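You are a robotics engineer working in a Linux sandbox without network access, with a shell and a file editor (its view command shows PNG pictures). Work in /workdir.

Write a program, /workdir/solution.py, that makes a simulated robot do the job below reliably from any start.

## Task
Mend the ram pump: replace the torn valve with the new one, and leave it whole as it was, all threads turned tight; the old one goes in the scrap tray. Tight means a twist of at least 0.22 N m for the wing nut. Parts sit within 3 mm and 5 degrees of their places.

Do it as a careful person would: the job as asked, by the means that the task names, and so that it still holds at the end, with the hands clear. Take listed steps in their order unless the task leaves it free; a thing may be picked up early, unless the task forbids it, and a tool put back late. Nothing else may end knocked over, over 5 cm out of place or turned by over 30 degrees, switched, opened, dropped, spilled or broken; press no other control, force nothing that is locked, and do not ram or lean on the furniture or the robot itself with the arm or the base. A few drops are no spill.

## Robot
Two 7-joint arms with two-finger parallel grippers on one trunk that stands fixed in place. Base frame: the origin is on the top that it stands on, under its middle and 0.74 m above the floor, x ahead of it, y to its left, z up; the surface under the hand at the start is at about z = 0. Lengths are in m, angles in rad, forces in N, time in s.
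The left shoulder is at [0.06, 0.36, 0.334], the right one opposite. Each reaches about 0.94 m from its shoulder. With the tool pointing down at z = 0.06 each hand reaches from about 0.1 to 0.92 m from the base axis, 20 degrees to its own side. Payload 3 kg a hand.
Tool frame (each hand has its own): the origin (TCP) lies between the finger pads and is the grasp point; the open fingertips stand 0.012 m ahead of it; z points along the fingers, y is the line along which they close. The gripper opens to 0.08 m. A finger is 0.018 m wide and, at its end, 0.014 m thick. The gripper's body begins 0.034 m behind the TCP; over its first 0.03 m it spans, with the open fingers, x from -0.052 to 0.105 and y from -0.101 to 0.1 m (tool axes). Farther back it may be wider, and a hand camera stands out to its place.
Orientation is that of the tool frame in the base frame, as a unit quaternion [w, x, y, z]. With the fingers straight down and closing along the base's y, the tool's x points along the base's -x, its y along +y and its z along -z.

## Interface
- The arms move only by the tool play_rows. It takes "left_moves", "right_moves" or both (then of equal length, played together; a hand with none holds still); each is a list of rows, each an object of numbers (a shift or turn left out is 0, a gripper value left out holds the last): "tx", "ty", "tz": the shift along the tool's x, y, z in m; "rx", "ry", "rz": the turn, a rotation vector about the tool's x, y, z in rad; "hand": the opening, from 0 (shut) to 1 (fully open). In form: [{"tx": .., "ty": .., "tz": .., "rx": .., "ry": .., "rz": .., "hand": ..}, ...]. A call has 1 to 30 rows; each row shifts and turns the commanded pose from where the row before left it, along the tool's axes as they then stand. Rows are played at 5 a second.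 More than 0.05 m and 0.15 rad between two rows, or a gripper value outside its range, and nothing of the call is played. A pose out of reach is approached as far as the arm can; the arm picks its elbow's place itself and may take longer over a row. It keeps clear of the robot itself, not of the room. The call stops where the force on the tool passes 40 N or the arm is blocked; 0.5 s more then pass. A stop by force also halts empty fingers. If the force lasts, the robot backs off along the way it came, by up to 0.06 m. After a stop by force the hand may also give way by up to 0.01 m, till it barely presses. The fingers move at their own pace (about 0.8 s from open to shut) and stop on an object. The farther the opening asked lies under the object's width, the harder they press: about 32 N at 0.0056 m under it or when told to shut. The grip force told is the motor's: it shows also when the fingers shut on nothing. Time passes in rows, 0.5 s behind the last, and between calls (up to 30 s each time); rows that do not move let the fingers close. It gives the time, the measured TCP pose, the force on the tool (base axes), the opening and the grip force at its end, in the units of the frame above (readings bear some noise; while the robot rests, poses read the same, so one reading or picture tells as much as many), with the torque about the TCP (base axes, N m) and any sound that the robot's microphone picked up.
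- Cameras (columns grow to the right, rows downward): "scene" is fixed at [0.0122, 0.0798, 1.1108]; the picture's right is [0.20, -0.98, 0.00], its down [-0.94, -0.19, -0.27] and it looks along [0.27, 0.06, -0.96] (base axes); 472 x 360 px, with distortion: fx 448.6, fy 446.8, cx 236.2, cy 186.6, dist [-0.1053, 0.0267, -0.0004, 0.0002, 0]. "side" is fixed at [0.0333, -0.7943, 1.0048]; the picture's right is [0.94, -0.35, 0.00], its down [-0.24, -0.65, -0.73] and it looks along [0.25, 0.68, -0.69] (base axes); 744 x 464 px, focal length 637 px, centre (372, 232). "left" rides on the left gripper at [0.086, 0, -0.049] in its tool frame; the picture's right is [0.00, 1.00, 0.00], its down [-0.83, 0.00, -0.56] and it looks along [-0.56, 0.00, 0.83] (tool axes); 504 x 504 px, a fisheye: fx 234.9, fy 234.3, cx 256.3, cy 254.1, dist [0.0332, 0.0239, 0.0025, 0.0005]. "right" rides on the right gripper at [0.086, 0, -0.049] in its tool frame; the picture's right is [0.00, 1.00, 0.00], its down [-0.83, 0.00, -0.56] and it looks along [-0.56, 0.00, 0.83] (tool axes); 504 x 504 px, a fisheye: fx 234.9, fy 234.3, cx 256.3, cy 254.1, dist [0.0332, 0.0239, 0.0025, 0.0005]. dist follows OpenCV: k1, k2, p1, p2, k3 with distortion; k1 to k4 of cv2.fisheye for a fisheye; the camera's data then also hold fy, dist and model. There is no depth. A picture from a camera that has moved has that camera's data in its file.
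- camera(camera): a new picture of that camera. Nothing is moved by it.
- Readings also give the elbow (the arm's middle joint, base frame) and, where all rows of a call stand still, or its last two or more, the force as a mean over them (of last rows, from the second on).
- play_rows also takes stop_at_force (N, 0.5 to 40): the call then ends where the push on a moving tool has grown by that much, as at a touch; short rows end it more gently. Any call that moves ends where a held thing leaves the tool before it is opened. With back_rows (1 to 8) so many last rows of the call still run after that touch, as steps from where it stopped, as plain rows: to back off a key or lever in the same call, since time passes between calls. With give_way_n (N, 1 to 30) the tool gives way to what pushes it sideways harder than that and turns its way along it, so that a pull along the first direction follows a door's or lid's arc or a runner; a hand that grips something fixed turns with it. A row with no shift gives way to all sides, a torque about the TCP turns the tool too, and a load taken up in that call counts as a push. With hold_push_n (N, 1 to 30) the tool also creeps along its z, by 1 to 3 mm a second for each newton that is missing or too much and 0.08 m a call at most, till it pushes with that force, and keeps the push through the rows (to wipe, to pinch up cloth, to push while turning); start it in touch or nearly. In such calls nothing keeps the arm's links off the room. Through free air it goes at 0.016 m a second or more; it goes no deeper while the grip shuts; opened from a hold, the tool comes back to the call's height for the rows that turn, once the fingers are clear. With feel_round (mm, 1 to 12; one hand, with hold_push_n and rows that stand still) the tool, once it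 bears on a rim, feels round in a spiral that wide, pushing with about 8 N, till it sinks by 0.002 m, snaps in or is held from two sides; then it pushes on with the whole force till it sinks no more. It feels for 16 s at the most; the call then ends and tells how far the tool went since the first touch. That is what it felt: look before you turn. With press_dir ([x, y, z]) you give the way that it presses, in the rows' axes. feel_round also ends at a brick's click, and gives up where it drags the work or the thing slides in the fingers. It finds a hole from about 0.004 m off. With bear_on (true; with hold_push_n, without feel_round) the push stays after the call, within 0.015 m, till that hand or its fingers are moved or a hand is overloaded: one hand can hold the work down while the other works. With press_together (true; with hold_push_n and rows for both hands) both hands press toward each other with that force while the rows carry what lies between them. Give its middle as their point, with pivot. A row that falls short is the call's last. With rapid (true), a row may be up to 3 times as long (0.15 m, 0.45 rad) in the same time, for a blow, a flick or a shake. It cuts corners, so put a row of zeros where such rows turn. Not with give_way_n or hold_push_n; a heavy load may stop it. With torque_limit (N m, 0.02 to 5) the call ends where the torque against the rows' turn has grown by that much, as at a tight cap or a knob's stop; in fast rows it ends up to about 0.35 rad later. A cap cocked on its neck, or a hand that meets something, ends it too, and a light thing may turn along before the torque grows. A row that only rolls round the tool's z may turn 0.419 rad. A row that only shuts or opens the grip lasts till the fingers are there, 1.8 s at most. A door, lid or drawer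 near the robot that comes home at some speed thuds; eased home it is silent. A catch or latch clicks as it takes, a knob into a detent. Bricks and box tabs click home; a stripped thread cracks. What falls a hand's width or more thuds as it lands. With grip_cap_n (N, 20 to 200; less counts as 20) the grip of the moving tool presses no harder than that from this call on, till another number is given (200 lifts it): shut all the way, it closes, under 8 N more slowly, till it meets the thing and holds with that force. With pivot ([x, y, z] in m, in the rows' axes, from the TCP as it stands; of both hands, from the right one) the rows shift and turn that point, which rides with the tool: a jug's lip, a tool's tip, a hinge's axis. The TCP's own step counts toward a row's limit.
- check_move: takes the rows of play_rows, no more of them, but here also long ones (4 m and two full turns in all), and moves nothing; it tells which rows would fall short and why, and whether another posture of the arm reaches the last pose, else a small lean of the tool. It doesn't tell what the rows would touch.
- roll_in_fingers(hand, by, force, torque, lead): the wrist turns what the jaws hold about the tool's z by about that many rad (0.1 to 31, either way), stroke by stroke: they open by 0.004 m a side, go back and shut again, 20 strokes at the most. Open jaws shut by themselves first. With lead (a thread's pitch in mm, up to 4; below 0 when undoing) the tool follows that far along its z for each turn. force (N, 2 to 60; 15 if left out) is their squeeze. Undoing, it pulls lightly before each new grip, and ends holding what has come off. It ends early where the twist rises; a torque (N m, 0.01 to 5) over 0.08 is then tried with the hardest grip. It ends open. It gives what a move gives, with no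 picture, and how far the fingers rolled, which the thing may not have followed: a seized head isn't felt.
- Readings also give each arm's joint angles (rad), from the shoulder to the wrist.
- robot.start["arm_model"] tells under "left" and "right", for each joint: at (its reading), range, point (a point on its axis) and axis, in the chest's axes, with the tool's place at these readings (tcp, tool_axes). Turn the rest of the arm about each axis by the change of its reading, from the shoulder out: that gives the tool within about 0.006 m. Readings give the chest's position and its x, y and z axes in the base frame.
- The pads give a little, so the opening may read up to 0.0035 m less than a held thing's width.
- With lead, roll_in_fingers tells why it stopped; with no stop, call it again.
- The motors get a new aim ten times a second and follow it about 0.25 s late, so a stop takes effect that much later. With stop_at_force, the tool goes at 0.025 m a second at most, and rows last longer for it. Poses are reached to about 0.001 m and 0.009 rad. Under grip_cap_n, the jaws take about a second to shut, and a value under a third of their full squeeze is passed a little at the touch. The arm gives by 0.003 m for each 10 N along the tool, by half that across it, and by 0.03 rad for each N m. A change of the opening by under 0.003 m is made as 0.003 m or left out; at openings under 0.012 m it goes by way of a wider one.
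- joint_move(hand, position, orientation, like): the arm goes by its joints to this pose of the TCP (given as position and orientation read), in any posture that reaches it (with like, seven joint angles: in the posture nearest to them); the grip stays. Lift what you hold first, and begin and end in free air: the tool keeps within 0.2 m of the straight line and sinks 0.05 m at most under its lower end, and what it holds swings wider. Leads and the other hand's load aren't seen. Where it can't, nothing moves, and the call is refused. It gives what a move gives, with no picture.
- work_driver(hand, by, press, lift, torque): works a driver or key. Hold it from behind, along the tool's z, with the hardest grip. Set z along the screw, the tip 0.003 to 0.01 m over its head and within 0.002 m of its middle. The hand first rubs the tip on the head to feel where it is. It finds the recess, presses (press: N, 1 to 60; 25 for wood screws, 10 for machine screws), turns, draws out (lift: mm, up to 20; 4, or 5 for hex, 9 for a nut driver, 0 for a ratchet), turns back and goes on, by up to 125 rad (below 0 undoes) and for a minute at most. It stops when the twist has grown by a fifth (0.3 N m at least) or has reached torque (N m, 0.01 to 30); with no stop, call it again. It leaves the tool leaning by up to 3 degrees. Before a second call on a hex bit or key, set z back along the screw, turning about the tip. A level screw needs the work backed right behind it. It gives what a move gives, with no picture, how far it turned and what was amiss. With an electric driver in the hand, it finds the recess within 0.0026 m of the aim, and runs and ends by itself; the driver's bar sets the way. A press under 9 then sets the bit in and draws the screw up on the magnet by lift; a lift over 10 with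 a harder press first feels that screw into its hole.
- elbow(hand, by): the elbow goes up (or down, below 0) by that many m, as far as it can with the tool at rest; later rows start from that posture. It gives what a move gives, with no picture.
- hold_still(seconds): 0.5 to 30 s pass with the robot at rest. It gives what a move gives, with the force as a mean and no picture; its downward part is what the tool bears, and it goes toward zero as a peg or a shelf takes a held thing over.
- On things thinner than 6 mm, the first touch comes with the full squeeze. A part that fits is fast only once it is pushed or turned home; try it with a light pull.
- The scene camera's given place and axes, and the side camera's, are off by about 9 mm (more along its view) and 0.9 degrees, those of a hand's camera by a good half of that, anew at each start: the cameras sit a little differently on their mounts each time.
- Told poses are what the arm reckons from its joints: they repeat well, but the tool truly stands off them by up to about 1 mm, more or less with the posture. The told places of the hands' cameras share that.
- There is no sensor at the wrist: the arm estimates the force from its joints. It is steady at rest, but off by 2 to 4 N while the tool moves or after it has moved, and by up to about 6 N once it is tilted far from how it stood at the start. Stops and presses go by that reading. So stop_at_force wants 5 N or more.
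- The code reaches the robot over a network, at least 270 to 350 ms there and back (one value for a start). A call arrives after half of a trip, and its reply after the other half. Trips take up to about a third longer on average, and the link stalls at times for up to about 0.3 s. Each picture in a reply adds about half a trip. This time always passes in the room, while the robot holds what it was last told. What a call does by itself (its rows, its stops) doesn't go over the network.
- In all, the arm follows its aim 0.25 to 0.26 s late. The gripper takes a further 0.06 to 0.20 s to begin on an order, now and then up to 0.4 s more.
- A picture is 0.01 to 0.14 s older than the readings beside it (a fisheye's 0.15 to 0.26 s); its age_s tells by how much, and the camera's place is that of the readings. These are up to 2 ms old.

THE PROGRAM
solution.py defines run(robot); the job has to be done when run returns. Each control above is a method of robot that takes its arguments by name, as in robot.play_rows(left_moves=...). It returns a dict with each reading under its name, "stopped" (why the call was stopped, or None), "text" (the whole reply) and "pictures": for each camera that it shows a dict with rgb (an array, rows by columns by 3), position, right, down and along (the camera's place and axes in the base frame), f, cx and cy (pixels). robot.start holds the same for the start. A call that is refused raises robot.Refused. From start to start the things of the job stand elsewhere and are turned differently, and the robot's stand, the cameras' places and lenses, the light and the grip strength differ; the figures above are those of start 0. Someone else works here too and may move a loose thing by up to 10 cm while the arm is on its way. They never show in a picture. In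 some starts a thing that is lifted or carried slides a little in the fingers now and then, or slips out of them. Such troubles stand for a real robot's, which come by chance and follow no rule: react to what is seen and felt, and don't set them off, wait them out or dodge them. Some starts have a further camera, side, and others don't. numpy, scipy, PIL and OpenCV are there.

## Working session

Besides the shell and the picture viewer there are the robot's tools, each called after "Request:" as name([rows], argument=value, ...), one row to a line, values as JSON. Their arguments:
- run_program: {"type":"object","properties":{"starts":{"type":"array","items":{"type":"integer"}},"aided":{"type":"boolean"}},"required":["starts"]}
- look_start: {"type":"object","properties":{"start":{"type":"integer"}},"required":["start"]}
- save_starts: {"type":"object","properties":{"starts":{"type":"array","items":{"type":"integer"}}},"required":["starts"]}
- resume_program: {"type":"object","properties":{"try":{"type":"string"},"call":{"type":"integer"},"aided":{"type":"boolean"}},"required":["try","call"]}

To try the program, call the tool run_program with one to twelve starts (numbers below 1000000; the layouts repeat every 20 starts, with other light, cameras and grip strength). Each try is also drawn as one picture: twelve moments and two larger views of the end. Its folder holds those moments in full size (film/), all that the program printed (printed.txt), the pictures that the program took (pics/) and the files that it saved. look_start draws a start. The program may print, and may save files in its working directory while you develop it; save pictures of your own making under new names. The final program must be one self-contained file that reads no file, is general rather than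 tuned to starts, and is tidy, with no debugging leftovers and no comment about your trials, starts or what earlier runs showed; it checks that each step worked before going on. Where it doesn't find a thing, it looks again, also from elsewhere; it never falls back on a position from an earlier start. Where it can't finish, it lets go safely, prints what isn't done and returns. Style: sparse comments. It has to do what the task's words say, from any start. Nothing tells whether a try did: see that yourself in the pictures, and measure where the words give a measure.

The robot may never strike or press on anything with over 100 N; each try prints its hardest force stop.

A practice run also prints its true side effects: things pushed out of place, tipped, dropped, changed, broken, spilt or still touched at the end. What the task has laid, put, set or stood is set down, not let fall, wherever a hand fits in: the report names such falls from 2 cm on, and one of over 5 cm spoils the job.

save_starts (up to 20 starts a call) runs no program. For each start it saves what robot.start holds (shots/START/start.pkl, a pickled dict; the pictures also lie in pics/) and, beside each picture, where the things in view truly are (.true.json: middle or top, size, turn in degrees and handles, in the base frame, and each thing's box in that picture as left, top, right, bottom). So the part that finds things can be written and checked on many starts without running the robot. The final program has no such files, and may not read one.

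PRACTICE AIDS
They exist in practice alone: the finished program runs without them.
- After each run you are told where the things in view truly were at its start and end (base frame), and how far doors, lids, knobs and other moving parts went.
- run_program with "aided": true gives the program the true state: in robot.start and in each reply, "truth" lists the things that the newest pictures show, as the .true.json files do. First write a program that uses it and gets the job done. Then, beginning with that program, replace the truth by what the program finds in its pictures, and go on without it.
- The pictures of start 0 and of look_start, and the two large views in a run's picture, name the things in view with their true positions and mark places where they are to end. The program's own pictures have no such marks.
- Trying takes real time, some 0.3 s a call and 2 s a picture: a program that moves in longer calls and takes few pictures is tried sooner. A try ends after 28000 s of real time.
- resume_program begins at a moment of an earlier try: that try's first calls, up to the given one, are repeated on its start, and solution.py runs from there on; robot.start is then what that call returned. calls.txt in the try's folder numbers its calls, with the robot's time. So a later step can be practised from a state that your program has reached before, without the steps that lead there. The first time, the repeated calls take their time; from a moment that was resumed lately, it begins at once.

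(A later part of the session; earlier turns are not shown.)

```bash
cd /workdir && cat src/a_head.py src/d_arm.py src/e_bench.py src/f_parts.py
```

```text
"""Mends the ram pump: nuts, yoke and dome off, valve changed, everything back on and tight."""
import contextlib
import itertools
from collections import namedtuple

import cv2
import numpy as np
from numpy.linalg import inv, norm
from scipy import ndimage
from scipy.sparse import csr_matrix
from scipy.sparse.csgraph import dijkstra
from scipy.spatial import ConvexHull, cKDTree
from scipy.spatial.transform import Rotation

MM = 0.001
DEG = np.pi / 180
UP = np.array([0.0, 0.0, 1.0])


class Trouble(Exception):
    """A step did not work out."""


class Stuck(Exception):
    """The job cannot be finished."""


# ---------------------------------------------------------------- geometry

def frame(p=(0, 0, 0), turn=(0, 0, 0)):
    T = np.eye(4)
    turn = np.array(turn, float)
    T[:3, :3] = cv2.Rodrigues(turn)[0] if turn.ndim == 1 else turn
    T[:3, 3] = p
    return T


def spin(angle):
    return frame(turn=(0, 0, angle))


def shifted(T, by):
    return frame(by) @ T


def apply(T, P):
    return np.asarray(P, float) @ T[:3, :3].T + T[:3, 3]


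def rotvec(R):
    return Rotation.from_matrix(R[:3, :3]).as_rotvec()


def wrap(angle, period=2 * np.pi):
    return (angle + period / 2) % period - period / 2


def swing(a, b):
    """The least turn from direction a to direction b."""
    axis = np.cross(a, b)
    return axis / max(norm(axis), 1e-9) * np.arctan2(norm(axis), a @ b)


def heading(T):
    return np.arctan2(T[1, 0], T[0, 0])


def tilt(T):
    return np.arccos(np.clip(T[2, 2], -1, 1))


def apart(a, b):
    return norm((np.asarray(a) - b)[..., :2], axis=-1)


def foot(points):
    return np.r_[(points[:, :2].min(0) + points[:, :2].max(0)) / 2, points[:, 2].min()]


DOWN = frame(turn=(0, np.pi, 0))


def tool_at(p, yaw, lean=0.0):
    """Fingers down; a positive lean about the closing line raises the camera's side."""
    return frame(p, (0, 0, yaw)) @ DOWN @ frame(turn=(0, lean, 0))


# ---------------------------------------------------------------- the arm

FULL_OPENING = 0.08
NEUTRAL = dict(position=[0.38, -0.15, 0.46], orientation=[0, 0, 1, 0], like=[0.6, -0.4, 0, 2.1, 0, 1.4, 0.6])


class Arm:
    def __init__(self, robot, side):
        self.robot, self.side, self.state = robot, side, robot.start
        chest = frame(self.state['chest position'], np.array(self.state['chest axes']).T)
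        self.shoulder = apply(chest, self.state['arm_model'][side]['point'][1])
        self.mount = MOUNT.copy()
        self.levers, self.offsets = np.eye(3, 7, 3), []

    def read(self, name):
        return np.array(self.state[f'{self.side}_{name}'])

    @property
    def pose(self):
        offset = np.median(self.offsets[-9:], axis=0) if self.offsets else 0
        return frame(self.read('position') + offset, Rotation.from_quat(np.roll(self.read('orientation'), -1)).as_matrix())

    @property
    def width(self):
        return float(self.read('width'))

    def easy_yaw(self, p):
        """The yaw at which the last joint is in the middle of its range."""
        return np.arctan2(p[1] - self.shoulder[1], p[0] - self.shoulder[0]) + 45 * DEG

    def split(self, T):
        """A pose as position, lean and unwrapped yaw."""
        lean, middle = swing(-UP, T[:3, 2]), self.easy_yaw(T[:3, 3])
        return np.r_[T[:3, 3], lean, middle + wrap(heading(frame(turn=-lean) @ T @ DOWN) - middle)]

    @staticmethod
    def join(x):
        return frame(x[:3], x[3:6]) @ spin(x[6]) @ DOWN

    def path(self, start, goals, step=0.04, turn=0.14):
        poses = [start]
        for goal in goals:
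            a, b = self.split(poses[-1]), self.split(goal)
            n = int(max(norm((b - a)[:3]) / step, (norm((b - a)[3:6]) + abs(b[6] - a[6])) / turn)) + 1
            poses += map(self.join, np.linspace(a, b, n + 1)[1:])
        return poses

    @staticmethod
    def rows(poses):
        steps = [inv(a) @ b for a, b in zip(poses, poses[1:])]
        return [dict(zip(('tx', 'ty', 'tz', 'rx', 'ry', 'rz'), map(float, np.r_[d[:3, 3], rotvec(d)]))) for d in steps]

    def play(self, rows, **options):
        """Returns why the rows were stopped, or None."""
        for k in range(0, len(rows), 30):
            self.state = self.robot.play_rows(**{f'{self.side}_moves': rows[k:k + 30]}, **options)
            if self.state['stopped']:
                return self.state['stopped']
        return None

    def must(self, rows, **options):
        stopped = self.play(rows, **options)
        if stopped:
            raise Trouble(f'a move was stopped: {stopped}')

    def reaches(self, *goals):
        rows = self.rows(self.path(self.pose, goals[:-3:1 + len(goals) // 22] + goals[-3:], 0.4, 1))
        return f'{self.side} hand would fall short' not in self.robot.check_move(**{f'{self.side}_moves': rows[:30]})

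    def miss(self, goal):
        error = inv(self.pose) @ goal
        return max(norm(error[:3, 3]), 0.05 * norm(rotvec(error)))

    def move(self, *goals, step=0.04, within=3 * MM):
        poses = self.path(self.pose, goals, step)
        for stretch in (poses[k:k + 31] for k in range(0, len(poses) - 1, 30)):
            self.must(self.rows(stretch))
            if self.miss(stretch[-1]) > 0.015:
                raise Trouble('the arm fell short of its way')
        for _ in range(3):
            if self.miss(goals[-1]) < within:
                break
            self.must(self.rows(self.path(self.pose, goals[-1:], step)))
        if self.miss(goals[-1]) > 5 * MM:
            raise Trouble('a pose was not reached')

    def touch(self, goal, force=6, step=4 * MM):
        """Goes toward the goal until it meets something; tells whether it did."""
        return bool(self.play(self.rows(self.path(self.pose, [goal], step)), stop_at_force=force))

    def rise(self, height, step=0.01):
        self.move(shifted(self.pose, height * UP), step=step)

    def back_off(self, distance):
        self.move(self.pose @ frame((0, 0, -distance)), step=0.02)

    def unwind(self):
        """The shoulder's first and third joints can drift against each other toward their ends; this sets them back."""
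        first, _, third = self.read('joint angles')[:3]
        if abs(first) > 2.0 or abs(third) > 1.2:
            self.play(self.rows(self.path(self.pose, [shifted(self.pose, (NEUTRAL['position'][2] - self.pose[2, 3]) * UP)])))
            if self.pose[2, 3] > 0.4:
                with contextlib.suppress(self.robot.Refused):
                    self.state = self.robot.joint_move(hand=self.side, **NEUTRAL)

    def grip(self, opening):
        self.play([dict(hand=float(min(opening / FULL_OPENING, 1)))])

    def outline(self, T, opening):
        return apply(T, finger_points(opening)), apply(T, PALM), wrist_points(T, self.shoulder)

    def look(self):
        """The camera's told place is steadier than the hand's, so the hand's pose is reckoned from it."""
        self.must([{}])
        picture = self.robot.camera(camera=self.side)['pictures'][self.side]
        place, axes = np.array(picture['position']), np.array([picture[k] for k in ('right', 'down', 'along')]).T
        turn = Rotation.from_matrix(axes @ MOUNT[:3, :3].T).as_matrix()
        self.levers = np.vstack([self.levers, np.c_[turn, np.eye(3), place - self.read('position')]])
        lever = np.linalg.lstsq(self.levers[:, :6], self.levers[:, 6], rcond=None)[0][:3]
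        tool = frame(place - turn @ lever, turn)
        self.offsets.append(tool[:3, 3] - self.read('position'))
        return View(picture, tool, self.width, self.mount)


WRIST = 0.052
PALM = np.vstack([box(np.linspace(-22, 22, 6), np.linspace(-101, 101, 24), [-34]),
                  box((-32, 32), np.linspace(-101, 101, 24), (-55, -75, -100)),
                  box(np.linspace(30, 106, 10), np.linspace(-18, 18, 5), (-34, -75)),
                  box((-52, -42), np.linspace(-18, 18, 5), (-50, -70, -90))]
                 + [ring(48, z) for z in (-110, -135, -160, -190)]) * MM


def finger_points(opening):
    a = opening / MM / 2
    return np.vstack([box(xs, [s * (a + y) for s in (1, -1) for y in ys], zs) for xs, ys, zs in
                      (((-9, 0, 9), (0, 7, 14), (12, 3, -6)), ((-11, 0, 11), (10, 19, 27), [-20]))]) * MM


def wrist_points(T, shoulder):
    """The middles of balls that cover the wrist, for elbows that lie roughly over the line to the shoulder."""
    along = T[:3, 2]
    top = T[:3, 3] - 0.207 * along
    angles = np.arctan2(*(shoulder - top)[1::-1]) + np.array([-25, 0, 25]) * DEG
    forearm = np.c_[np.cos(angles), np.sin(angles), np.zeros(3)]
    out = forearm - np.outer(forearm @ along, along)
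    out /= norm(out, axis=1, keepdims=True)
    across = np.cross(along, out)
    return top + np.vstack([0.088 * out + s * across for s in np.linspace(-0.07, 0.07, 7)]
                           + [0.044 * out, 0.088 * out + 0.07 * (forearm + UP)])


# ---------------------------------------------------------------- maps of the bench

CELL = 0.003
CELLS = box(np.arange(280) * CELL, np.arange(-190, 200) * CELL, [0]).reshape(280, 390, 3)
NODES = CELLS[::5, ::5].reshape(-1, 3)
LINKS = cKDTree(NODES).query_pairs(12 * CELL, output_type='ndarray').T


def cell(P):
    index = np.clip(np.rint((P - CELLS[0, 0])[..., :2] / CELL), 0, np.array(CELLS.shape[:2]) - 1).astype(int)
    return index[..., 0], index[..., 1]


def distance(mask):
    return ndimage.distance_transform_edt(~mask) * CELL


def footprint(points):
    mask = np.zeros(CELLS.shape[:2], np.uint8)
    cv2.fillConvexPoly(mask, cv2.convexHull(np.stack(cell(points)[::-1], 1).astype(np.int32)), 1)
    return mask > 0


def relief(solids, T):
    return np.max([footprint(P) * P[:, 2].max() for P in (apply(T, corners * MM) for corners in solids)], axis=0)


def carve(views):
    """How high each cell may be filled: up to the first place through which some view shows bare wood."""
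    P = CELLS[::2, ::2, None] + np.arange(0.006, 0.28, 0.012)[:, None] * UP
    solid = np.ones(P.shape[:3], bool)
    for view in views:
        labels = ndimage.label(cv2.erode(view.tints['wood'], np.ones((7, 7))))[0]
        wide = (labels > 0) & (np.bincount(labels.ravel())[labels] > 1000)
        wood = cv2.dilate(wide.astype(np.float32), np.ones((5, 5)))
        solid[solid] = sample(wood * view.open, view.project(P[solid])) < 0.5
    heights = ndimage.grey_closing(ndimage.grey_opening(np.cumprod(solid, 2).sum(2) * 0.012, 3), 5)
    return np.kron(heights, np.ones((2, 2)))


def patches(votes, radius):
    """The middles of the patches of about this radius, the clearest first."""
    near, far = (ndimage.gaussian_filter(votes ** 2, k * radius / CELL) for k in (0.55, 1.3))
    score = near - far
    peaks = (score == ndimage.maximum_filter(score, int(2 * radius / CELL))) & (score > 0.02)
    return CELLS[peaks][np.argsort(-score[peaks])]


class Room:
    """The free space over a map of heights."""

    def __init__(self, heights):
        self.heights, self.tops = heights.astype(np.float32), {}

    def lack(self, P, margin):
        """How far the points must rise to be above everything within this margin of them."""
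        n = 2 * round(margin / CELL) + 1
        if n not in self.tops:
            self.tops[n] = cv2.dilate(self.heights, cv2.getStructuringElement(cv2.MORPH_ELLIPSE, (n, n)))
        return (self.tops[n][cell(P)] - P[..., 2]).max()

    def hand_lack(self, outline, margin):
        fingers, palm, wrist = outline
        return max(self.lack(fingers, margin / 2), self.lack(palm, margin) + margin / 2,
                   self.lack(wrist, WRIST + margin) + WRIST + margin / 2)

    def ways(self, start, avoid):
        """For each node the cost of the most open way from the start, and the node before it."""
        crowding = (weight * ndimage.gaussian_filter(1.0 * mask, reach / CELL) for weight, mask, reach in
                    ((20, self.heights > 0.006, 0.03), (30, self.heights > 0.05, 0.06), (100, avoid, 0.01)))
        toll = 1 + sum(crowding)[cell(NODES)]
        a, b = LINKS
        graph = csr_matrix((apart(NODES[a], NODES[b]) * (toll[a] + toll[b]) / 2, (a, b)), (len(NODES),) * 2)
        return dijkstra(graph, False, apart(NODES, start).argmin(), True)

    def way(self, start, goal, avoid):
        before, nodes = self.ways(goal, avoid)[1], [apart(NODES, start).argmin()]
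        while before[nodes[-1]] >= 0:
            nodes.append(before[nodes[-1]])
        spots = NODES[nodes]
        return spots + np.linspace(start - spots[0], goal - spots[-1], len(spots))


# ---------------------------------------------------------------- the loose things

Grip = namedtuple('Grip', 'height span opening')
Option = namedtuple('Option', 'pose grip drawback')
LOST, HELD, ASTRAY, PARKED, PERCHED, SEATED = 'lost', 'held', 'astray', 'parked', 'perched', 'seated'


class Part:
    """In mm: patch, the height and radius of its tint; grips, standing and lying; slides, other places for the fingers;
    lead, how far it slides onto its place. In degrees: rests, the pitch and roll at which it may lie; topple, the tilt
    from which it still falls on its foot; across, the hand's yaw to it, None if it is round."""

    def __init__(self, name, shape, tint, patch, grips=(), slides=(), lead=0, rests=(), topple=180, across=None, soft=False):
        self.name, self.shape, self.tint, self.across, self.soft = name, shape, tint, across, soft
        self.patch, self.lead, self.slides = np.array(patch) * MM, lead * MM, np.array([(0, 0, 0), *slides]) * MM
        self.rests, self.topple = np.array(rests) * DEG, topple * DEG
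        self.grips = [Grip(*np.array(grip) * MM) for grip in grips]
        self.radius = norm(shape.points[:, :2], axis=1).max()
        self.small = self.radius < 0.03
        self.pose = self.home = self.grip = self.held = self.last_hold = self.last_place = None
        self.state, self.straight = LOST, False
        self.mishaps = self.misses = self.fittings = 0

    @property
    def on_pump(self):
        return self.state in (PERCHED, SEATED)

    def points(self, T=None):
        return apply(self.pose if T is None else T, self.shape.points)

    def resting(self, p):
        """Every way in which it may stand or lie on the place p."""
        poses = []
        for pitch, roll in [(0, 0), *self.rests]:
            T = frame(turn=(0, pitch, 0)) @ spin(roll)
            T = shifted(T, -foot(self.points(T))) if pitch else T
            period = 360 if abs(np.sin(pitch)) > 0.01 else 1 if self.across is None else 180
            poses += [frame(p, yaw * DEG * UP) @ T for yaw in range(0, period, 15 if self.small else 6)]
        return poses

    def lose(self, place=None):
        self.state, self.pose, self.held, self.last_place = LOST, None, None, place


def wing_nut():
    return Part('wing nut', NUT, 'brass', (10, 18), [(15, 39.4, 56)], lead=3, topple=35, across=90,
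                rests=[(91, 90), (91, 72), (91, 108), (124, 90), (52, 37), (52, 143), (180, 0)])


def valve(name, tint, soft):
    return Part(name, VALVE, tint, (6, 24), [(19.5, 15.2, 36), (2, 36, 54)], lead=25, topple=55,
                rests=[(120, 0), (180, 0)], soft=soft)
```

```bash
cd /workdir && cat src/g_bench.py src/z_dev.py
```

```text
# ---------------------------------------------------------------- finding things and getting about

SURE = 0.42
SURVEY = (((0.32, -0.22, 0.42), 0), ((0.28, 0.08, 0.42), 0), ((0.40, 0.12, 0.42), 170), ((0.42, -0.20, 0.42), 170))
SURVEY_SHIFTS = ((0, 0, 0), (0.08, 0.05, 0.02), (0.03, -0.08, -0.03))
REST = (0.36, 0.60, 0.50)
WALL, TALL = 0.43, 0.285
TRUNK = 0.14  # higher up, the arm itself keeps clear of the trunk
MARGINS = np.array([24, 18, 12, 6, 3]) * MM


class Bench:
    def __init__(self, robot):
        self.arm, self.idle = Arm(robot, 'right'), Arm(robot, 'left')
        self.nuts = [wing_nut(), wing_nut()]
        self.yoke = Part('yoke', YOKE, 'grey', (8, 40), [(13.5, 30, 50)], [(x, 0, 0) for x in (-56, -30, 30, 56)],
                         lead=21, across=0)
        self.dome = Part('air dome', DOME, 'red', (30, 50), [(92.5, 57.6, 80), (89, 57.6, 80)], [(0, 0, -25), (0, 0, -55)],
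                         lead=6, rests=[(94, 0)], topple=20)
        self.torn, self.fresh = valve('torn valve', 'grey', False), valve('new valve', 'red', True)
        self.tray = Part('scrap tray', TRAY, 'grey', (20, 60), across=0)
        self.parts = [self.torn, self.fresh, self.dome, self.yoke, *self.nuts]
        self.pump = self.fixed = self.first_views = None
        self.table, self.stocked = 0.0, False
        self.too_near = np.minimum(apart(CELLS, self.arm.shoulder), apart(CELLS, self.idle.shoulder)) < 0.25
        self.chance = np.random.default_rng(0)

    @property
    def load(self):
        return next((part for part in self.parts if part.state == HELD), None)

    def known(self, but=None):
        return [part for part in self.parts if part is not but and part.state not in (LOST, HELD)]

    def screens(self, but):
        return [(CASTING, self.pump)] + [(part.shape, part.pose) for part in self.known(but)]

    def off_pump(self, P):
        """The distance from the pump's base plate."""
        return norm(np.maximum(abs(apply(inv(self.pump), P)[..., :2]) - PLATE.max(0)[:2] * MM, 0), axis=-1)

    def survey(self, shift):
        self.arm.unwind()
        self.arm.rise(max(0, 0.36 - self.arm.pose[2, 3]), step=0.04)
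        views = []
        for p, yaw in SURVEY:
            self.arm.move(tool_at(np.add(p, shift), yaw * DEG))
            views.append(self.arm.look())
        return views

    def circle(self, p, height):
        """Views of a place from four sides, from this height or as near as there is room."""
        arm, room, views = self.arm, self.room(), []
        arm.unwind()
        p = p + (p - arm.shoulder) * max(0.31 / apart(p, arm.shoulder) - 1, 0)
        p[0] = np.clip(p[0], 0.18, self.pump[0, 3] + WALL - 0.14)
        side = 1 if arm.split(arm.pose)[6] > arm.easy_yaw(arm.pose[:3, 3]) else -1
        for turn in (120, 40, -40, -120):
            T = tool_at((*p[:2], height), arm.easy_yaw(p) + side * turn * DEG)
            T[2, 3] = max(height, self.headroom(T, room))
            poses = self.route(T, room)
            if poses:
                self.follow(poses)
                views.append(arm.look())
        return views

    def find_pump(self):
        arm = self.arm
        self.idle.move(tool_at(self.idle.pose[:3, 3] + 0.03 * UP, 0), tool_at(REST, 0))
        for shift in SURVEY_SHIFTS:
            views = self.survey(shift)
            self.first_views = self.first_views or views[:]
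            find_fingers(views)
            calibrate(views)
            red = share(views, 'red', CELLS[:, :, None] + np.arange(0.09, 0.175, 0.02)[:, None] * UP).mean(2)
            red = ndimage.gaussian_filter(red, 4)
            if red.max() < 0.3:
                continue
            spot = CELLS[np.unravel_index(red.argmax(), red.shape)]
            for z, yaw, opening in ((0.38, 75, 0.08), (0.27, 75, 0.04), (0.27, -15, 0.02), (0.27, -105, 0.06), (0.38, -105, 0.08)):
                arm.move(tool_at(spot + z * UP, arm.easy_yaw(spot) + yaw * DEG))
                arm.grip(opening)
                views.append(arm.look())
            close = views[-4:-1]
            pump, _ = search(close, PUMP, [frame(spot, a * UP) for a in np.arange(0, 180, 4) * DEG], grid(2, 16, 16, 0),
                             lambda T: refine(close, PUMP, T, (4, 4, 3, 0, 0, 3)), blur=3, tries=2)
            pump = calibrate(views, calibrate(views, pump))
            if match(close, PUMP, pump)[0] > SURE:
                self.pump = max((pump, pump @ spin(np.pi)), key=lambda T: match(views, CASTING, T, [(PUMP, T)], blur=1)[0])
                self.table = pump[2, 3]
                return views
        raise Stuck('the pump was not found')

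    def take_stock(self):
        views = self.find_pump()
        places = [(0, SEAT_Z), (0, SEAT_Z), (0, SEAT_Z), (0, YOKE_Z), (STUD_X, NUT_Z), (-STUD_X, NUT_Z)]
        for part, (x, z) in zip(self.parts, places):
            part.home = self.pump @ frame((x * MM, 0, z * MM))
            if part is not self.fresh:
                part.pose, part.state = part.home, SEATED
        self.chart(views)
        for part in (self.fresh, self.tray):
            views = views + self.hunt(part, views)
        self.chart(views)
        self.stocked = True

    def locate(self, part, views, p):
        """Searches round p for the part in any attitude."""
        screens = self.screens(part)
        shifts = grid(2, 18, 18, 0) if part.small else grid(3, 33, 33, 0)
        if self.off_pump(p) < part.radius:
            shifts = np.vstack([shifts, shifts + PLATE[:, 2].max() * MM * UP])
        T, support = search(views, part.shape, part.resting(p), shifts,
                            lambda T: refine(views, part.shape, T, (3, 3, 3, 4, 4, 4), screens), screens,
                            blur=1.5 if part.small else 3, tries=6)
        if tilt(T) < 6 * DEG and T[2, 3] < self.table + 2.5 * MM:
            T = refine(views, part.shape, frame((*T[:2, 3], self.table), heading(T) * UP), (2, 2, 0, 0, 0, 2), screens)
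        taken = any(other.shape is part.shape and norm((other.pose - T)[:3, 3]) < 0.012 for other in self.known(part))
        return T if support > SURE and not taken else None

    def seen_on_pump(self, part):
        """Looks whether the part is on its pin, ring or studs, home or not."""
        views, screens = self.circle(part.home[:3, 3], 0.25), self.screens(part)
        turns = range(0, 180, 10) if part in self.nuts else [0]
        T, support = search(views, part.shape, [part.home @ spin(a * DEG) for a in turns], grid(1, 3, 3, 16) + 0.015 * UP,
                            lambda T: refine(views, part.shape, T, (1, 1, 2, 2, 2, 3), screens), screens, blur=1)
        if support > SURE:
            home = norm((T - part.home)[:3, 3]) < 1.5 * MM and tilt(T) < 3 * DEG
            part.pose, part.state = T, SEATED if home else PERCHED
        return support > SURE

    def leads(self, part, views):
        """Places where a thing may be: near where it was, where the bench has changed, where its colour shows."""
        height, radius = part.patch
        P, screens = CELLS + height * UP, self.screens(part) + [(PUMP, self.pump)]
        within = (CELLS[..., 0] < self.pump[0, 3] + WALL) & (CELLS[..., 1] > -0.52) & (apart(CELLS, self.arm.shoulder) < 0.88)
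        within &= (self.off_pump(CELLS) > 0.02) | (part is not self.tray)
        for base in (self.arm.shoulder, self.idle.shoulder):
            within &= apart(CELLS, base - [0.06, 0, 0]) > 0.15

        def best(votes, n):
            return [p + self.table * UP for p in patches(votes * within, radius)[:n]]
        if views is None:
            here = self.arm.pose[:3, 3]
            place, part.last_place = part.last_place, None
            if place is not None:
                yield place
            if self.load is not None:
                yield from best(share(self.circle(here, 0.18), part.tint, P, screens) * (apart(CELLS, here) < 0.2), 2)
            views = self.survey(SURVEY_SHIFTS[0])
            yield from best(change(views, self.first_views, P, screens), 5)
            if part.home is not None:
                yield part.home[:3, 3]
        yield from best(share(views, part.tint, P, screens), 4)
        for shift in SURVEY_SHIFTS[1:]:
            yield from best(share(self.survey(shift), part.tint, P, screens), 4)

    def hunt(self, part, views=None):
        """Finds a thing, beginning with the given views. Returns close views of it."""
        if views is None and part.home is not None and self.off_pump(self.arm.pose[:3, 3]) < 0.03 and self.seen_on_pump(part):
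            return []
        for p in self.leads(part, views):
            close = self.circle(p, p[2] + 0.14)
            part.pose = self.locate(part, close, p) if close else None
            if part.pose is not None:
                part.state = ASTRAY
                return close
        raise Stuck(f'the {part.name} was not found')

    def confirm(self, part, views):
        """Checks that a thing lies about where it should, and corrects its place."""
        screens = self.screens(part) + ([(self.load.shape, views[-1].tool @ self.load.held)] if self.load else [])
        T, support = search(views, part.shape, [part.pose], grid(1, 6, 6, 0),
                            lambda T: refine(views, part.shape, T, (2, 2, 0, 0, 0, 3), screens), screens, blur=1, tries=2)
        if support < SURE:
            part.lose(foot(part.points()))
            raise Trouble(f'the {part.name} is not where it should be')
        part.pose = T

    def chart(self, views):
        """Maps whatever stands about besides the loose things."""
        heights = carve(views)
        wall = CELLS[..., 0] - self.pump[0, 3] - WALL
        heights[(self.off_pump(CELLS) < 0.05) | (wall > -0.08) | (CELLS[..., 1] < -0.5)] = 0
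        for part in (self.fresh, self.tray):
            if part.pose is not None:
                heights[distance(footprint(part.points())) < 0.018] = 0
        for base in (self.arm.shoulder, self.idle.shoulder):
            heights[apart(CELLS, base) < 0.15] = 0
        layers = [(wall > 0) * TALL, relief([PLATE, *CASTING.solids], self.pump)]
        grey = share(views, 'grey', CELLS + 0.02 * UP)
        labels, count = ndimage.label(heights > 0.04)
        # Thin or pale tops do not show, so what stands about counts as tall, and what is wide as taller still.
        for blob in (labels == k + 1 for k in range(count)):
            (x, y), radius = cv2.minEnclosingCircle(CELLS[blob][:, :2].astype(np.float32))
            shadow = x < self.pump[0, 3] and heights[blob].max() < 0.14 and grey[blob].mean() > 0.5
            if x < 0.08:
                layers.append(TRUNK * footprint(CELLS[blob]))
            elif not shadow:
                layers.append(TALL * footprint(CELLS[blob]) if radius > 0.06 else 0.19 * (apart(CELLS, (x, y, 0)) < radius))
        self.fixed = np.max(layers, axis=0)

    def room(self, but=None):
        layers = [self.fixed] + [relief(part.shape.solids, part.pose) for part in self.known(but)]
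        if self.tray.pose is not None:
            rim = footprint(self.tray.points())
            layers.append((rim ^ ndimage.binary_erosion(rim, iterations=3)) * self.tray.points()[:, 2].max())
        heights = np.max(layers, axis=0)
        return Room(np.where(heights > 0, heights, self.table))

    def headroom(self, T, room):
        """The height from which on the hand, turned as in T, passes freely with its load."""
        outline = self.arm.outline(T, self.arm.width)
        lowest = self.load.points(T @ self.load.held) if self.load else outline[0]
        return T[2, 3] + max(room.hand_lack(outline, 0.018) + 0.01, room.lack(lowest, 0.009) + 0.012,
                             self.table + 0.035 - lowest[:, 2].min())

    def open_way(self, goal, room):
        """A way over open bench; the hand does not turn over the pump."""
        arm, here = self.arm, self.arm.pose
        spots = np.vstack([room.way(here[:3, 3], goal[:3, 3], self.too_near)[1:-1], goal[:3, 3]])
        a, b, gone = arm.split(here), arm.split(goal), np.cumsum(0.01 + (self.off_pump(spots) > 0.04))
        return [arm.join(np.r_[spot, (a + t * (b - a))[3:]]) for spot, t in zip(spots, gone / gone[-1])]

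    def route(self, goal, room, *then):
        """A low way to the goal that the arm can follow, or None. A load rather takes the open way."""
        here, ways = self.arm.pose, [[goal]]
        if apart(here[:3, 3], goal[:3, 3]) > 0.08:
            ways.insert(0 if self.load else 1, self.open_way(goal, room))
        for way in ways:
            poses = self.arm.path(here, way, 0.04)
            need = ndimage.maximum_filter1d([self.headroom(T, room) for T in poses], 3)
            need[[0, -1]] = np.maximum(need[[0, -1]], [here[2, 3], goal[2, 3]])
            z = np.minimum(np.maximum.accumulate(need), np.maximum.accumulate(need[::-1])[::-1])
            poses = [shifted(T, (h - T[2, 3]) * UP) for T, h in zip(poses, z)] + [goal]
            if self.arm.reaches(*poses, *then):
                return poses
        return None

    def follow(self, poses, within=2 * MM):
        if poses is None:
            raise Trouble('the arm finds no way')
        first, *across, last = poses
        if self.arm.miss(first) > 2 * MM:
            self.arm.move(first)
        self.arm.move(*across)
        if self.arm.miss(last) > within:
            self.arm.move(last, step=0.025, within=within)

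    def travel(self, goal, within=2 * MM):
        self.follow(self.route(goal, self.room()), within)

    def choose(self, options, part, tries=40, accept=lambda option: True):
        """The best option for which there is room and which the arm reaches, or None. Mishaps shuffle the order."""
        arm, room, rated = self.arm, self.room(part), []
        for option in options:
            T = option.pose
            x = arm.split(T)
            twist = abs(x[6] - arm.easy_yaw(x[:3]))
            outline = [P - np.array([0, 0.015, 0.04, 0.1])[:, None, None] * T[:3, 2] for P in arm.outline(T, option.grip.opening)]
            if twist < 150 * DEG and room.hand_lack(outline, MARGINS[-1]) < 0.5 * MM:
                margin = next(m for m in MARGINS if room.hand_lack(outline, m) < 0.5 * MM)
                wrist = norm(outline[2].mean(1) - arm.shoulder, axis=1).min()
                cost = 60 * (MARGINS[0] - margin) + 40 * max(0.24 - wrist, 0) + norm(x[3:6]) + 0.05 * twist ** 2
                rated.append((cost + option.drawback + self.chance.uniform(0, 0.4 * part.mishaps), option))
        for _, option in sorted(rated, key=lambda pair: pair[0])[:tries]:
            if accept(option) and self.route(option.pose, room, option.pose @ frame((0, 0, -0.1))):
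                return option
        return None


# ======================= development harness (never shipped) =======================
import pickle as _pk, time as _tm, traceback as _tb, builtins as _bi, os as _os, json as _js
_f = open('log.txt', 'w'); _rec = open('rec.bin', 'wb'); _S = dict(n=0, depth=0, truth={}, clock=0, job=None, pics=0, step=0, q=0, trouble=0)
_CFG = _js.load(open('/workdir/cfg.json')) if _os.path.exists('/workdir/cfg.json') else {}
np.set_printoptions(precision=1, suppress=True, linewidth=250)
def _log(*a): _bi.print('%4d %4.0f' % (_S['n'], _S['clock']), ' ' * _S['depth'], *a, file=_f, flush=True)
def _p(T): return 'None' if T is None else '(%.1f %.1f %.1f y%.0f t%.1f)' % (*(T[:3, 3] * 1e3), heading(T) / DEG, tilt(T) / DEG)
def _h(T): return 'held(%.1f %.1f %.1f lean %.1f %.1f)' % (*(T[:3, 3] * 1e3), np.arctan2(T[0, 2], -T[2, 2]) / DEG, np.arcsin(T[1, 2]) / DEG)
_NAMES = {'wing nut': 'wing nut', 'yoke': 'yoke bar', 'air dome': 'air dome', 'torn valve': 'torn', 'new valve': 'new valve', 'scrap tray': 'scrap tray'}
def _true(part, T):
    c = [t for t in _S.get('now') or [] if _NAMES[part.name] in t['name'] and 'centre' in t]
    if not c or T is None: return ''
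    mid = apply(T, (0, 0, part.shape.points[:, 2].max() / 2)); t = min(c, key=lambda t: norm(mid - t['centre']))
    return 'TRUE-est %s tilt %s/%.0f' % ((np.array(t['centre']) - mid) * 1e3, t.get('tilt'), tilt(T) / DEG)
print = lambda *a: _log('PRINT', *a) if not str(a[0]).startswith('Trying') else None
def _tool_of(r):
    p = r['cam']; R = Rotation.from_matrix(np.array([p[k] for k in ('right', 'down', 'along')]).T @ MOUNT[:3, :3].T).as_matrix()
    return frame(p['position'] - R @ (r['lever'] if r.get('lever') is not None else MOUNT[:3, 3]), R)
class _Stop(Exception): pass
class _Proxy:
    def __init__(s, r): s.r = r; s.start = r.start; s.Refused = r.Refused
    def __getattr__(s, name):
        def call(**k):
            _S['n'] += 1; r = getattr(s.r, name)(**k); _S['clock'] = r.get('clock', _S['clock'])
            if name == 'camera':
                _S['now'] = r.get('truth'); p = dict(r['pictures'][k['camera']]); p.pop('rgb'); j = _S['job']
                _pk.dump(dict(lever=np.linalg.lstsq(j.arm.levers[:, :6], j.arm.levers[:, 6], rcond=None)[0][:3] if len(j.arm.levers) > 3 else None, n=_S['n'], cam=p, truth=r.get('truth'), width=j.arm.width, mount=j.arm.mount.copy(), pump=j.pump, tray=j.tray.pose,
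                              parts=[(q.name, q.pose, q.held, q.state) for q in j.parts], stack=[f.name for f in _tb.extract_stack()][-9:]), _rec); _rec.flush()
                for t in r.get('truth') or []:
                    if t['name'] in ('tin oiler', 'leaflet', 'scrap tray', 'new valve'):
                        c = np.array(t.get('centre', t.get('top'))); o = _S['truth'].get(t['name']); _S['truth'][t['name']] = c
                        if o is not None and norm(o - c) > 0.004 and (t['name'] != 'new valve' or j.fresh.held is None and j.fresh.last_hold is None): _log('!! MOVED', t['name'], o * 1e3, c * 1e3)
            elif name == 'joint_move': _log('!! UNWIND', (np.array(r['right_joint angles']) * 100).astype(int), r['stopped'])
            elif name == 'play_rows':
                extra = [l for l in r['text'].split('\n') if l and not l.startswith(('left', 'right', 'chest', 'clock', 'truth'))]
                o = {a: b for a, b in k.items() if 'moves' not in a}
                extra = [e for e in extra if not e.startswith('stops so far')]
                if r['stopped'] or o or any('sound' in e or 'hear' in e or 'short' in e for e in extra):
                    _log('.', o, 'z%.1f' % (r['right_position'][2] * 1e3), 'F', r['right_force'], 'Mz', r['right_moment'][2], 'w', r['right_width'], ' | '.join(extra).replace('(right hand): the force on the tool changed by as much as was asked', 'TOUCH').split('; the commanded')[0][:200])
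            return r
        return call
def _wrap(name, show=None, enter=False):
    f = getattr(Job, name, None)
    if f is None: return
    def g(self, *a, **k):
        part = a[0] if a and isinstance(a[0], Part) else None
        if enter: _log('>', name, part.name if part else ''); _S['depth'] += 1
        try: r = f(self, *a, **k)
        except Trouble as e:
            if not getattr(e, 'seen', 0):
                _log('!! TROUBLE in', name, ':', str(e)[:130], '| q%.2f tool' % _S['q'], _p(self.arm.pose), 'w', self.arm.width, (self.arm.read('joint angles') * 100).astype(int)); e.seen = 1; _S['trouble'] += 1
                if _S['trouble'] > _CFG.get('troubles', 6): raise _Stop()
            raise
        finally: _S['depth'] -= enter
        if show: _log(name, show(self, part, r))
        return r
    setattr(Job, name, g)
for _n in ('take_off', 'pick_up', 'fit', 'discard', 'recover', 'screw', 'tighten', 'drag'): _wrap(_n, None, True)
_wrap('park', lambda j, p, r: _p(p.pose), True)
_wrap('hunt', lambda j, p, r: '%s %s %s' % (_p(p.pose), p.state, _true(p, p.pose)), True)
_wrap('locate', lambda j, p, r: '%s q%.2f at %s %s' % (r is not None, _S['q'], _p(_S['T']), _true(p, _S['T'])))
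_wrap('seen_on_pump', lambda j, p, r: '%s q%.2f' % (r, _S['q']))
_wrap('confirm', lambda j, p, r: '%s q%.2f %s' % (p.name, _S['q'], _true(p, p.pose)))
_wrap('find_pump', lambda j, p, r: '%s mount %s fingers %.2f' % (_p(j.pump), (j.arm.mount - MOUNT)[:3, 3] * 1e3, np.mean([_match([v], finger_lines(v.width), v.tool, None)[0] for v in r])))
_wrap('choose', lambda j, p, r: r and '%s open %.0f db %.1f' % (j.arm.split(r.pose) * np.r_[1e3, 1e3, 1e3, [1 / DEG] * 4], r.grip.opening * 1e3, r.drawback))
_wrap('check_hold', lambda j, p, r: '%s q%.2f alt %.2f %s %s w%.1f %s' % (_h(p.held), _S['m'], _S['q'], _h(inv(j.arm.pose) @ _S['T']), 'ok' if p.straight else 'CROOKED', j.arm.width * 1e3, _true(p, j.arm.pose @ p.held)))
_wrap('close_on', lambda j, p, r: 'w%.1f g%.0f F%s' % (j.arm.width * 1e3, j.arm.read('grip_force'), j.arm.read('force')))
_wrap('see_nut', lambda j, p, r: 'h%.2f y%.1f q%.2f %s' % (r * 1e3, heading(p.pose) / DEG, _S['q'], _true(p, p.pose)))
_wrap('is_free', lambda j, p, r: '%s F%s' % (r, j.arm.read('force')))
_wrap('wrench', lambda j, p, r: '%s y%.1f h%.2f' % (r, heading(p.pose) / DEG, (p.pose - p.home)[2, 3] * 1e3))
_wrap('lower_home', lambda j, p, r: 'off home %s F%s' % (((j.arm.pose @ p.held)[:3, 3] - p.home[:3, 3]) * 1e3, j.arm.read('force')))
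_search, _match = search, match
def search(*a, **k):
    m = _S.get('m'); r = _search(*a, **k); _S['T'], _S['q'] = r; _S['m'] = m; return r
def match(*a, **k):
    r = _match(*a, **k); _S['m'] = r[0]; return r
_init, _advance, _stock, _travel = Job.__init__, Job.advance, Job.take_stock, Job.travel
_KEYS = ('pose', 'home', 'held', 'last_hold', 'last_place', 'state', 'straight', 'mishaps')
def _new(self, robot):
    _init(self, robot); _S['job'] = self
    _S['rng'] = np.random.default_rng([_CFG.get('seed', 0), int(robot.start['pictures']['scene']['rgb'].sum())] if 'state' not in _CFG else _CFG.get('seed', 0))
def _adv(self):
    _S['step'] += 1
    if _S['step'] > _CFG.get('last', 999): raise _Stop()
    _log('J', (self.arm.read('joint angles') * 100).astype(int))
    if self.stocked: _pk.dump(dict(pump=self.pump, fixed=self.fixed.astype(np.float16), table=self.table, mount=self.arm.mount, offsets=self.arm.offsets, levers=self.arm.levers, scrapped=self.scrapped, tight=self.tight,
                  parts=[{k: getattr(q, k) for k in _KEYS} | {'grip': q.grip and tuple(q.grip)} for q in self.parts + [self.tray]]), open('state_%d.pkl' % _S['n'], 'wb'))
    return _advance(self)
def _st(self):
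    if 'state' not in _CFG: return _stock(self)
    self.stocked = True; d = _pk.load(open(_CFG['state'], 'rb')); _S['n'] = int(_CFG['state'].split('_')[-1][:-4])
    self.pump, self.fixed, self.table, self.arm.offsets, self.scrapped, self.tight = d['pump'], d['fixed'].astype(float), d['table'], d['offsets'], d['scrapped'], d['tight']; self.arm.mount[:] = d['mount']
    self.arm.levers = d.get('levers', np.vstack([np.eye(3, 7, 3), 99 * np.c_[np.eye(3, 6), MOUNT[:3, 3]]]))
    for q, s in zip(self.parts + [self.tray], d['parts']):
        for k in _KEYS: setattr(q, k, s[k])
        q.grip = s['grip'] and (q.grips[0] if s['grip'] == tuple(q.grips[0]) else Grip(*s['grip']))
    import glob
    base = _CFG.get('base', _os.path.dirname(_CFG['state'])); f = open(base + '/rec.bin', 'rb'); self.first_views = []
    for name in sorted(p for p in glob.glob(base + '/pics/*_right.png') if '/000' not in p)[:4]:
        r = _pk.load(f); self.first_views.append(View(dict(r['cam'], rgb=cv2.imread(name)[..., ::-1].copy()), _tool_of(r), r['width'], self.arm.mount))
    if 'then' in _CFG: exec(open(_CFG['then']).read(), dict(globals(), self=self))
def _tv(self, goal, within=2 * MM):
    part = self.load
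    if part and apart(self.arm.pose[:3, 3], goal[:3, 3]) > 0.12 and (self.off_pump(self.arm.pose[:3, 3]) == 0 or self.off_pump(goal[:3, 3]) == 0):
        key = (self.parts.index(part), self.scrapped)
        if key not in _S.setdefault('dropped', set()) and part.name in _CFG.get('which', part.name) and _S['rng'].random() < _CFG.get('drop', 0):
            poses = self.route(goal, self.room()) or [goal]; poses = self.arm.path(self.arm.pose, poses, 0.02)[1:]
            ok = [k for k, T in enumerate(poses) if _CFG.get('near', [0, 1])[0] <= apart(T[:3, 3], self.pump[:3, 3]) <= _CFG.get('near', [0, 1])[1]] or [len(poses) // 2]
            k = ok[_S['rng'].integers(len(ok))]; rows = self.arm.rows([self.arm.pose] + poses[:k + 3]); rows[max(k - 2, 0)]['hand'] = min(1, (self.arm.width + 0.012) / 0.08)
            _S['dropped'].add(key); self.arm.must(rows); self.arm.grip(0.012 if part.soft else 0); _S['trouble'] -= 1
            _log('INJECTED drop', part.name, _p(poses[k])); raise Trouble('injected')
        _S['dropped'].add(key)
    _travel(self, goal, within)
Job.__init__, Job.advance, Job.take_stock, Job.travel = _new, _adv, _st, _tv
_run = run
def run(robot):
    t0 = _tm.process_time()
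    try: _run(_Proxy(robot))
    except _Stop: _log('STOPPED by harness')
    except Exception: _log(_tb.format_exc()); raise
    _log('END cpu %.0f' % (_tm.process_time() - t0))
```

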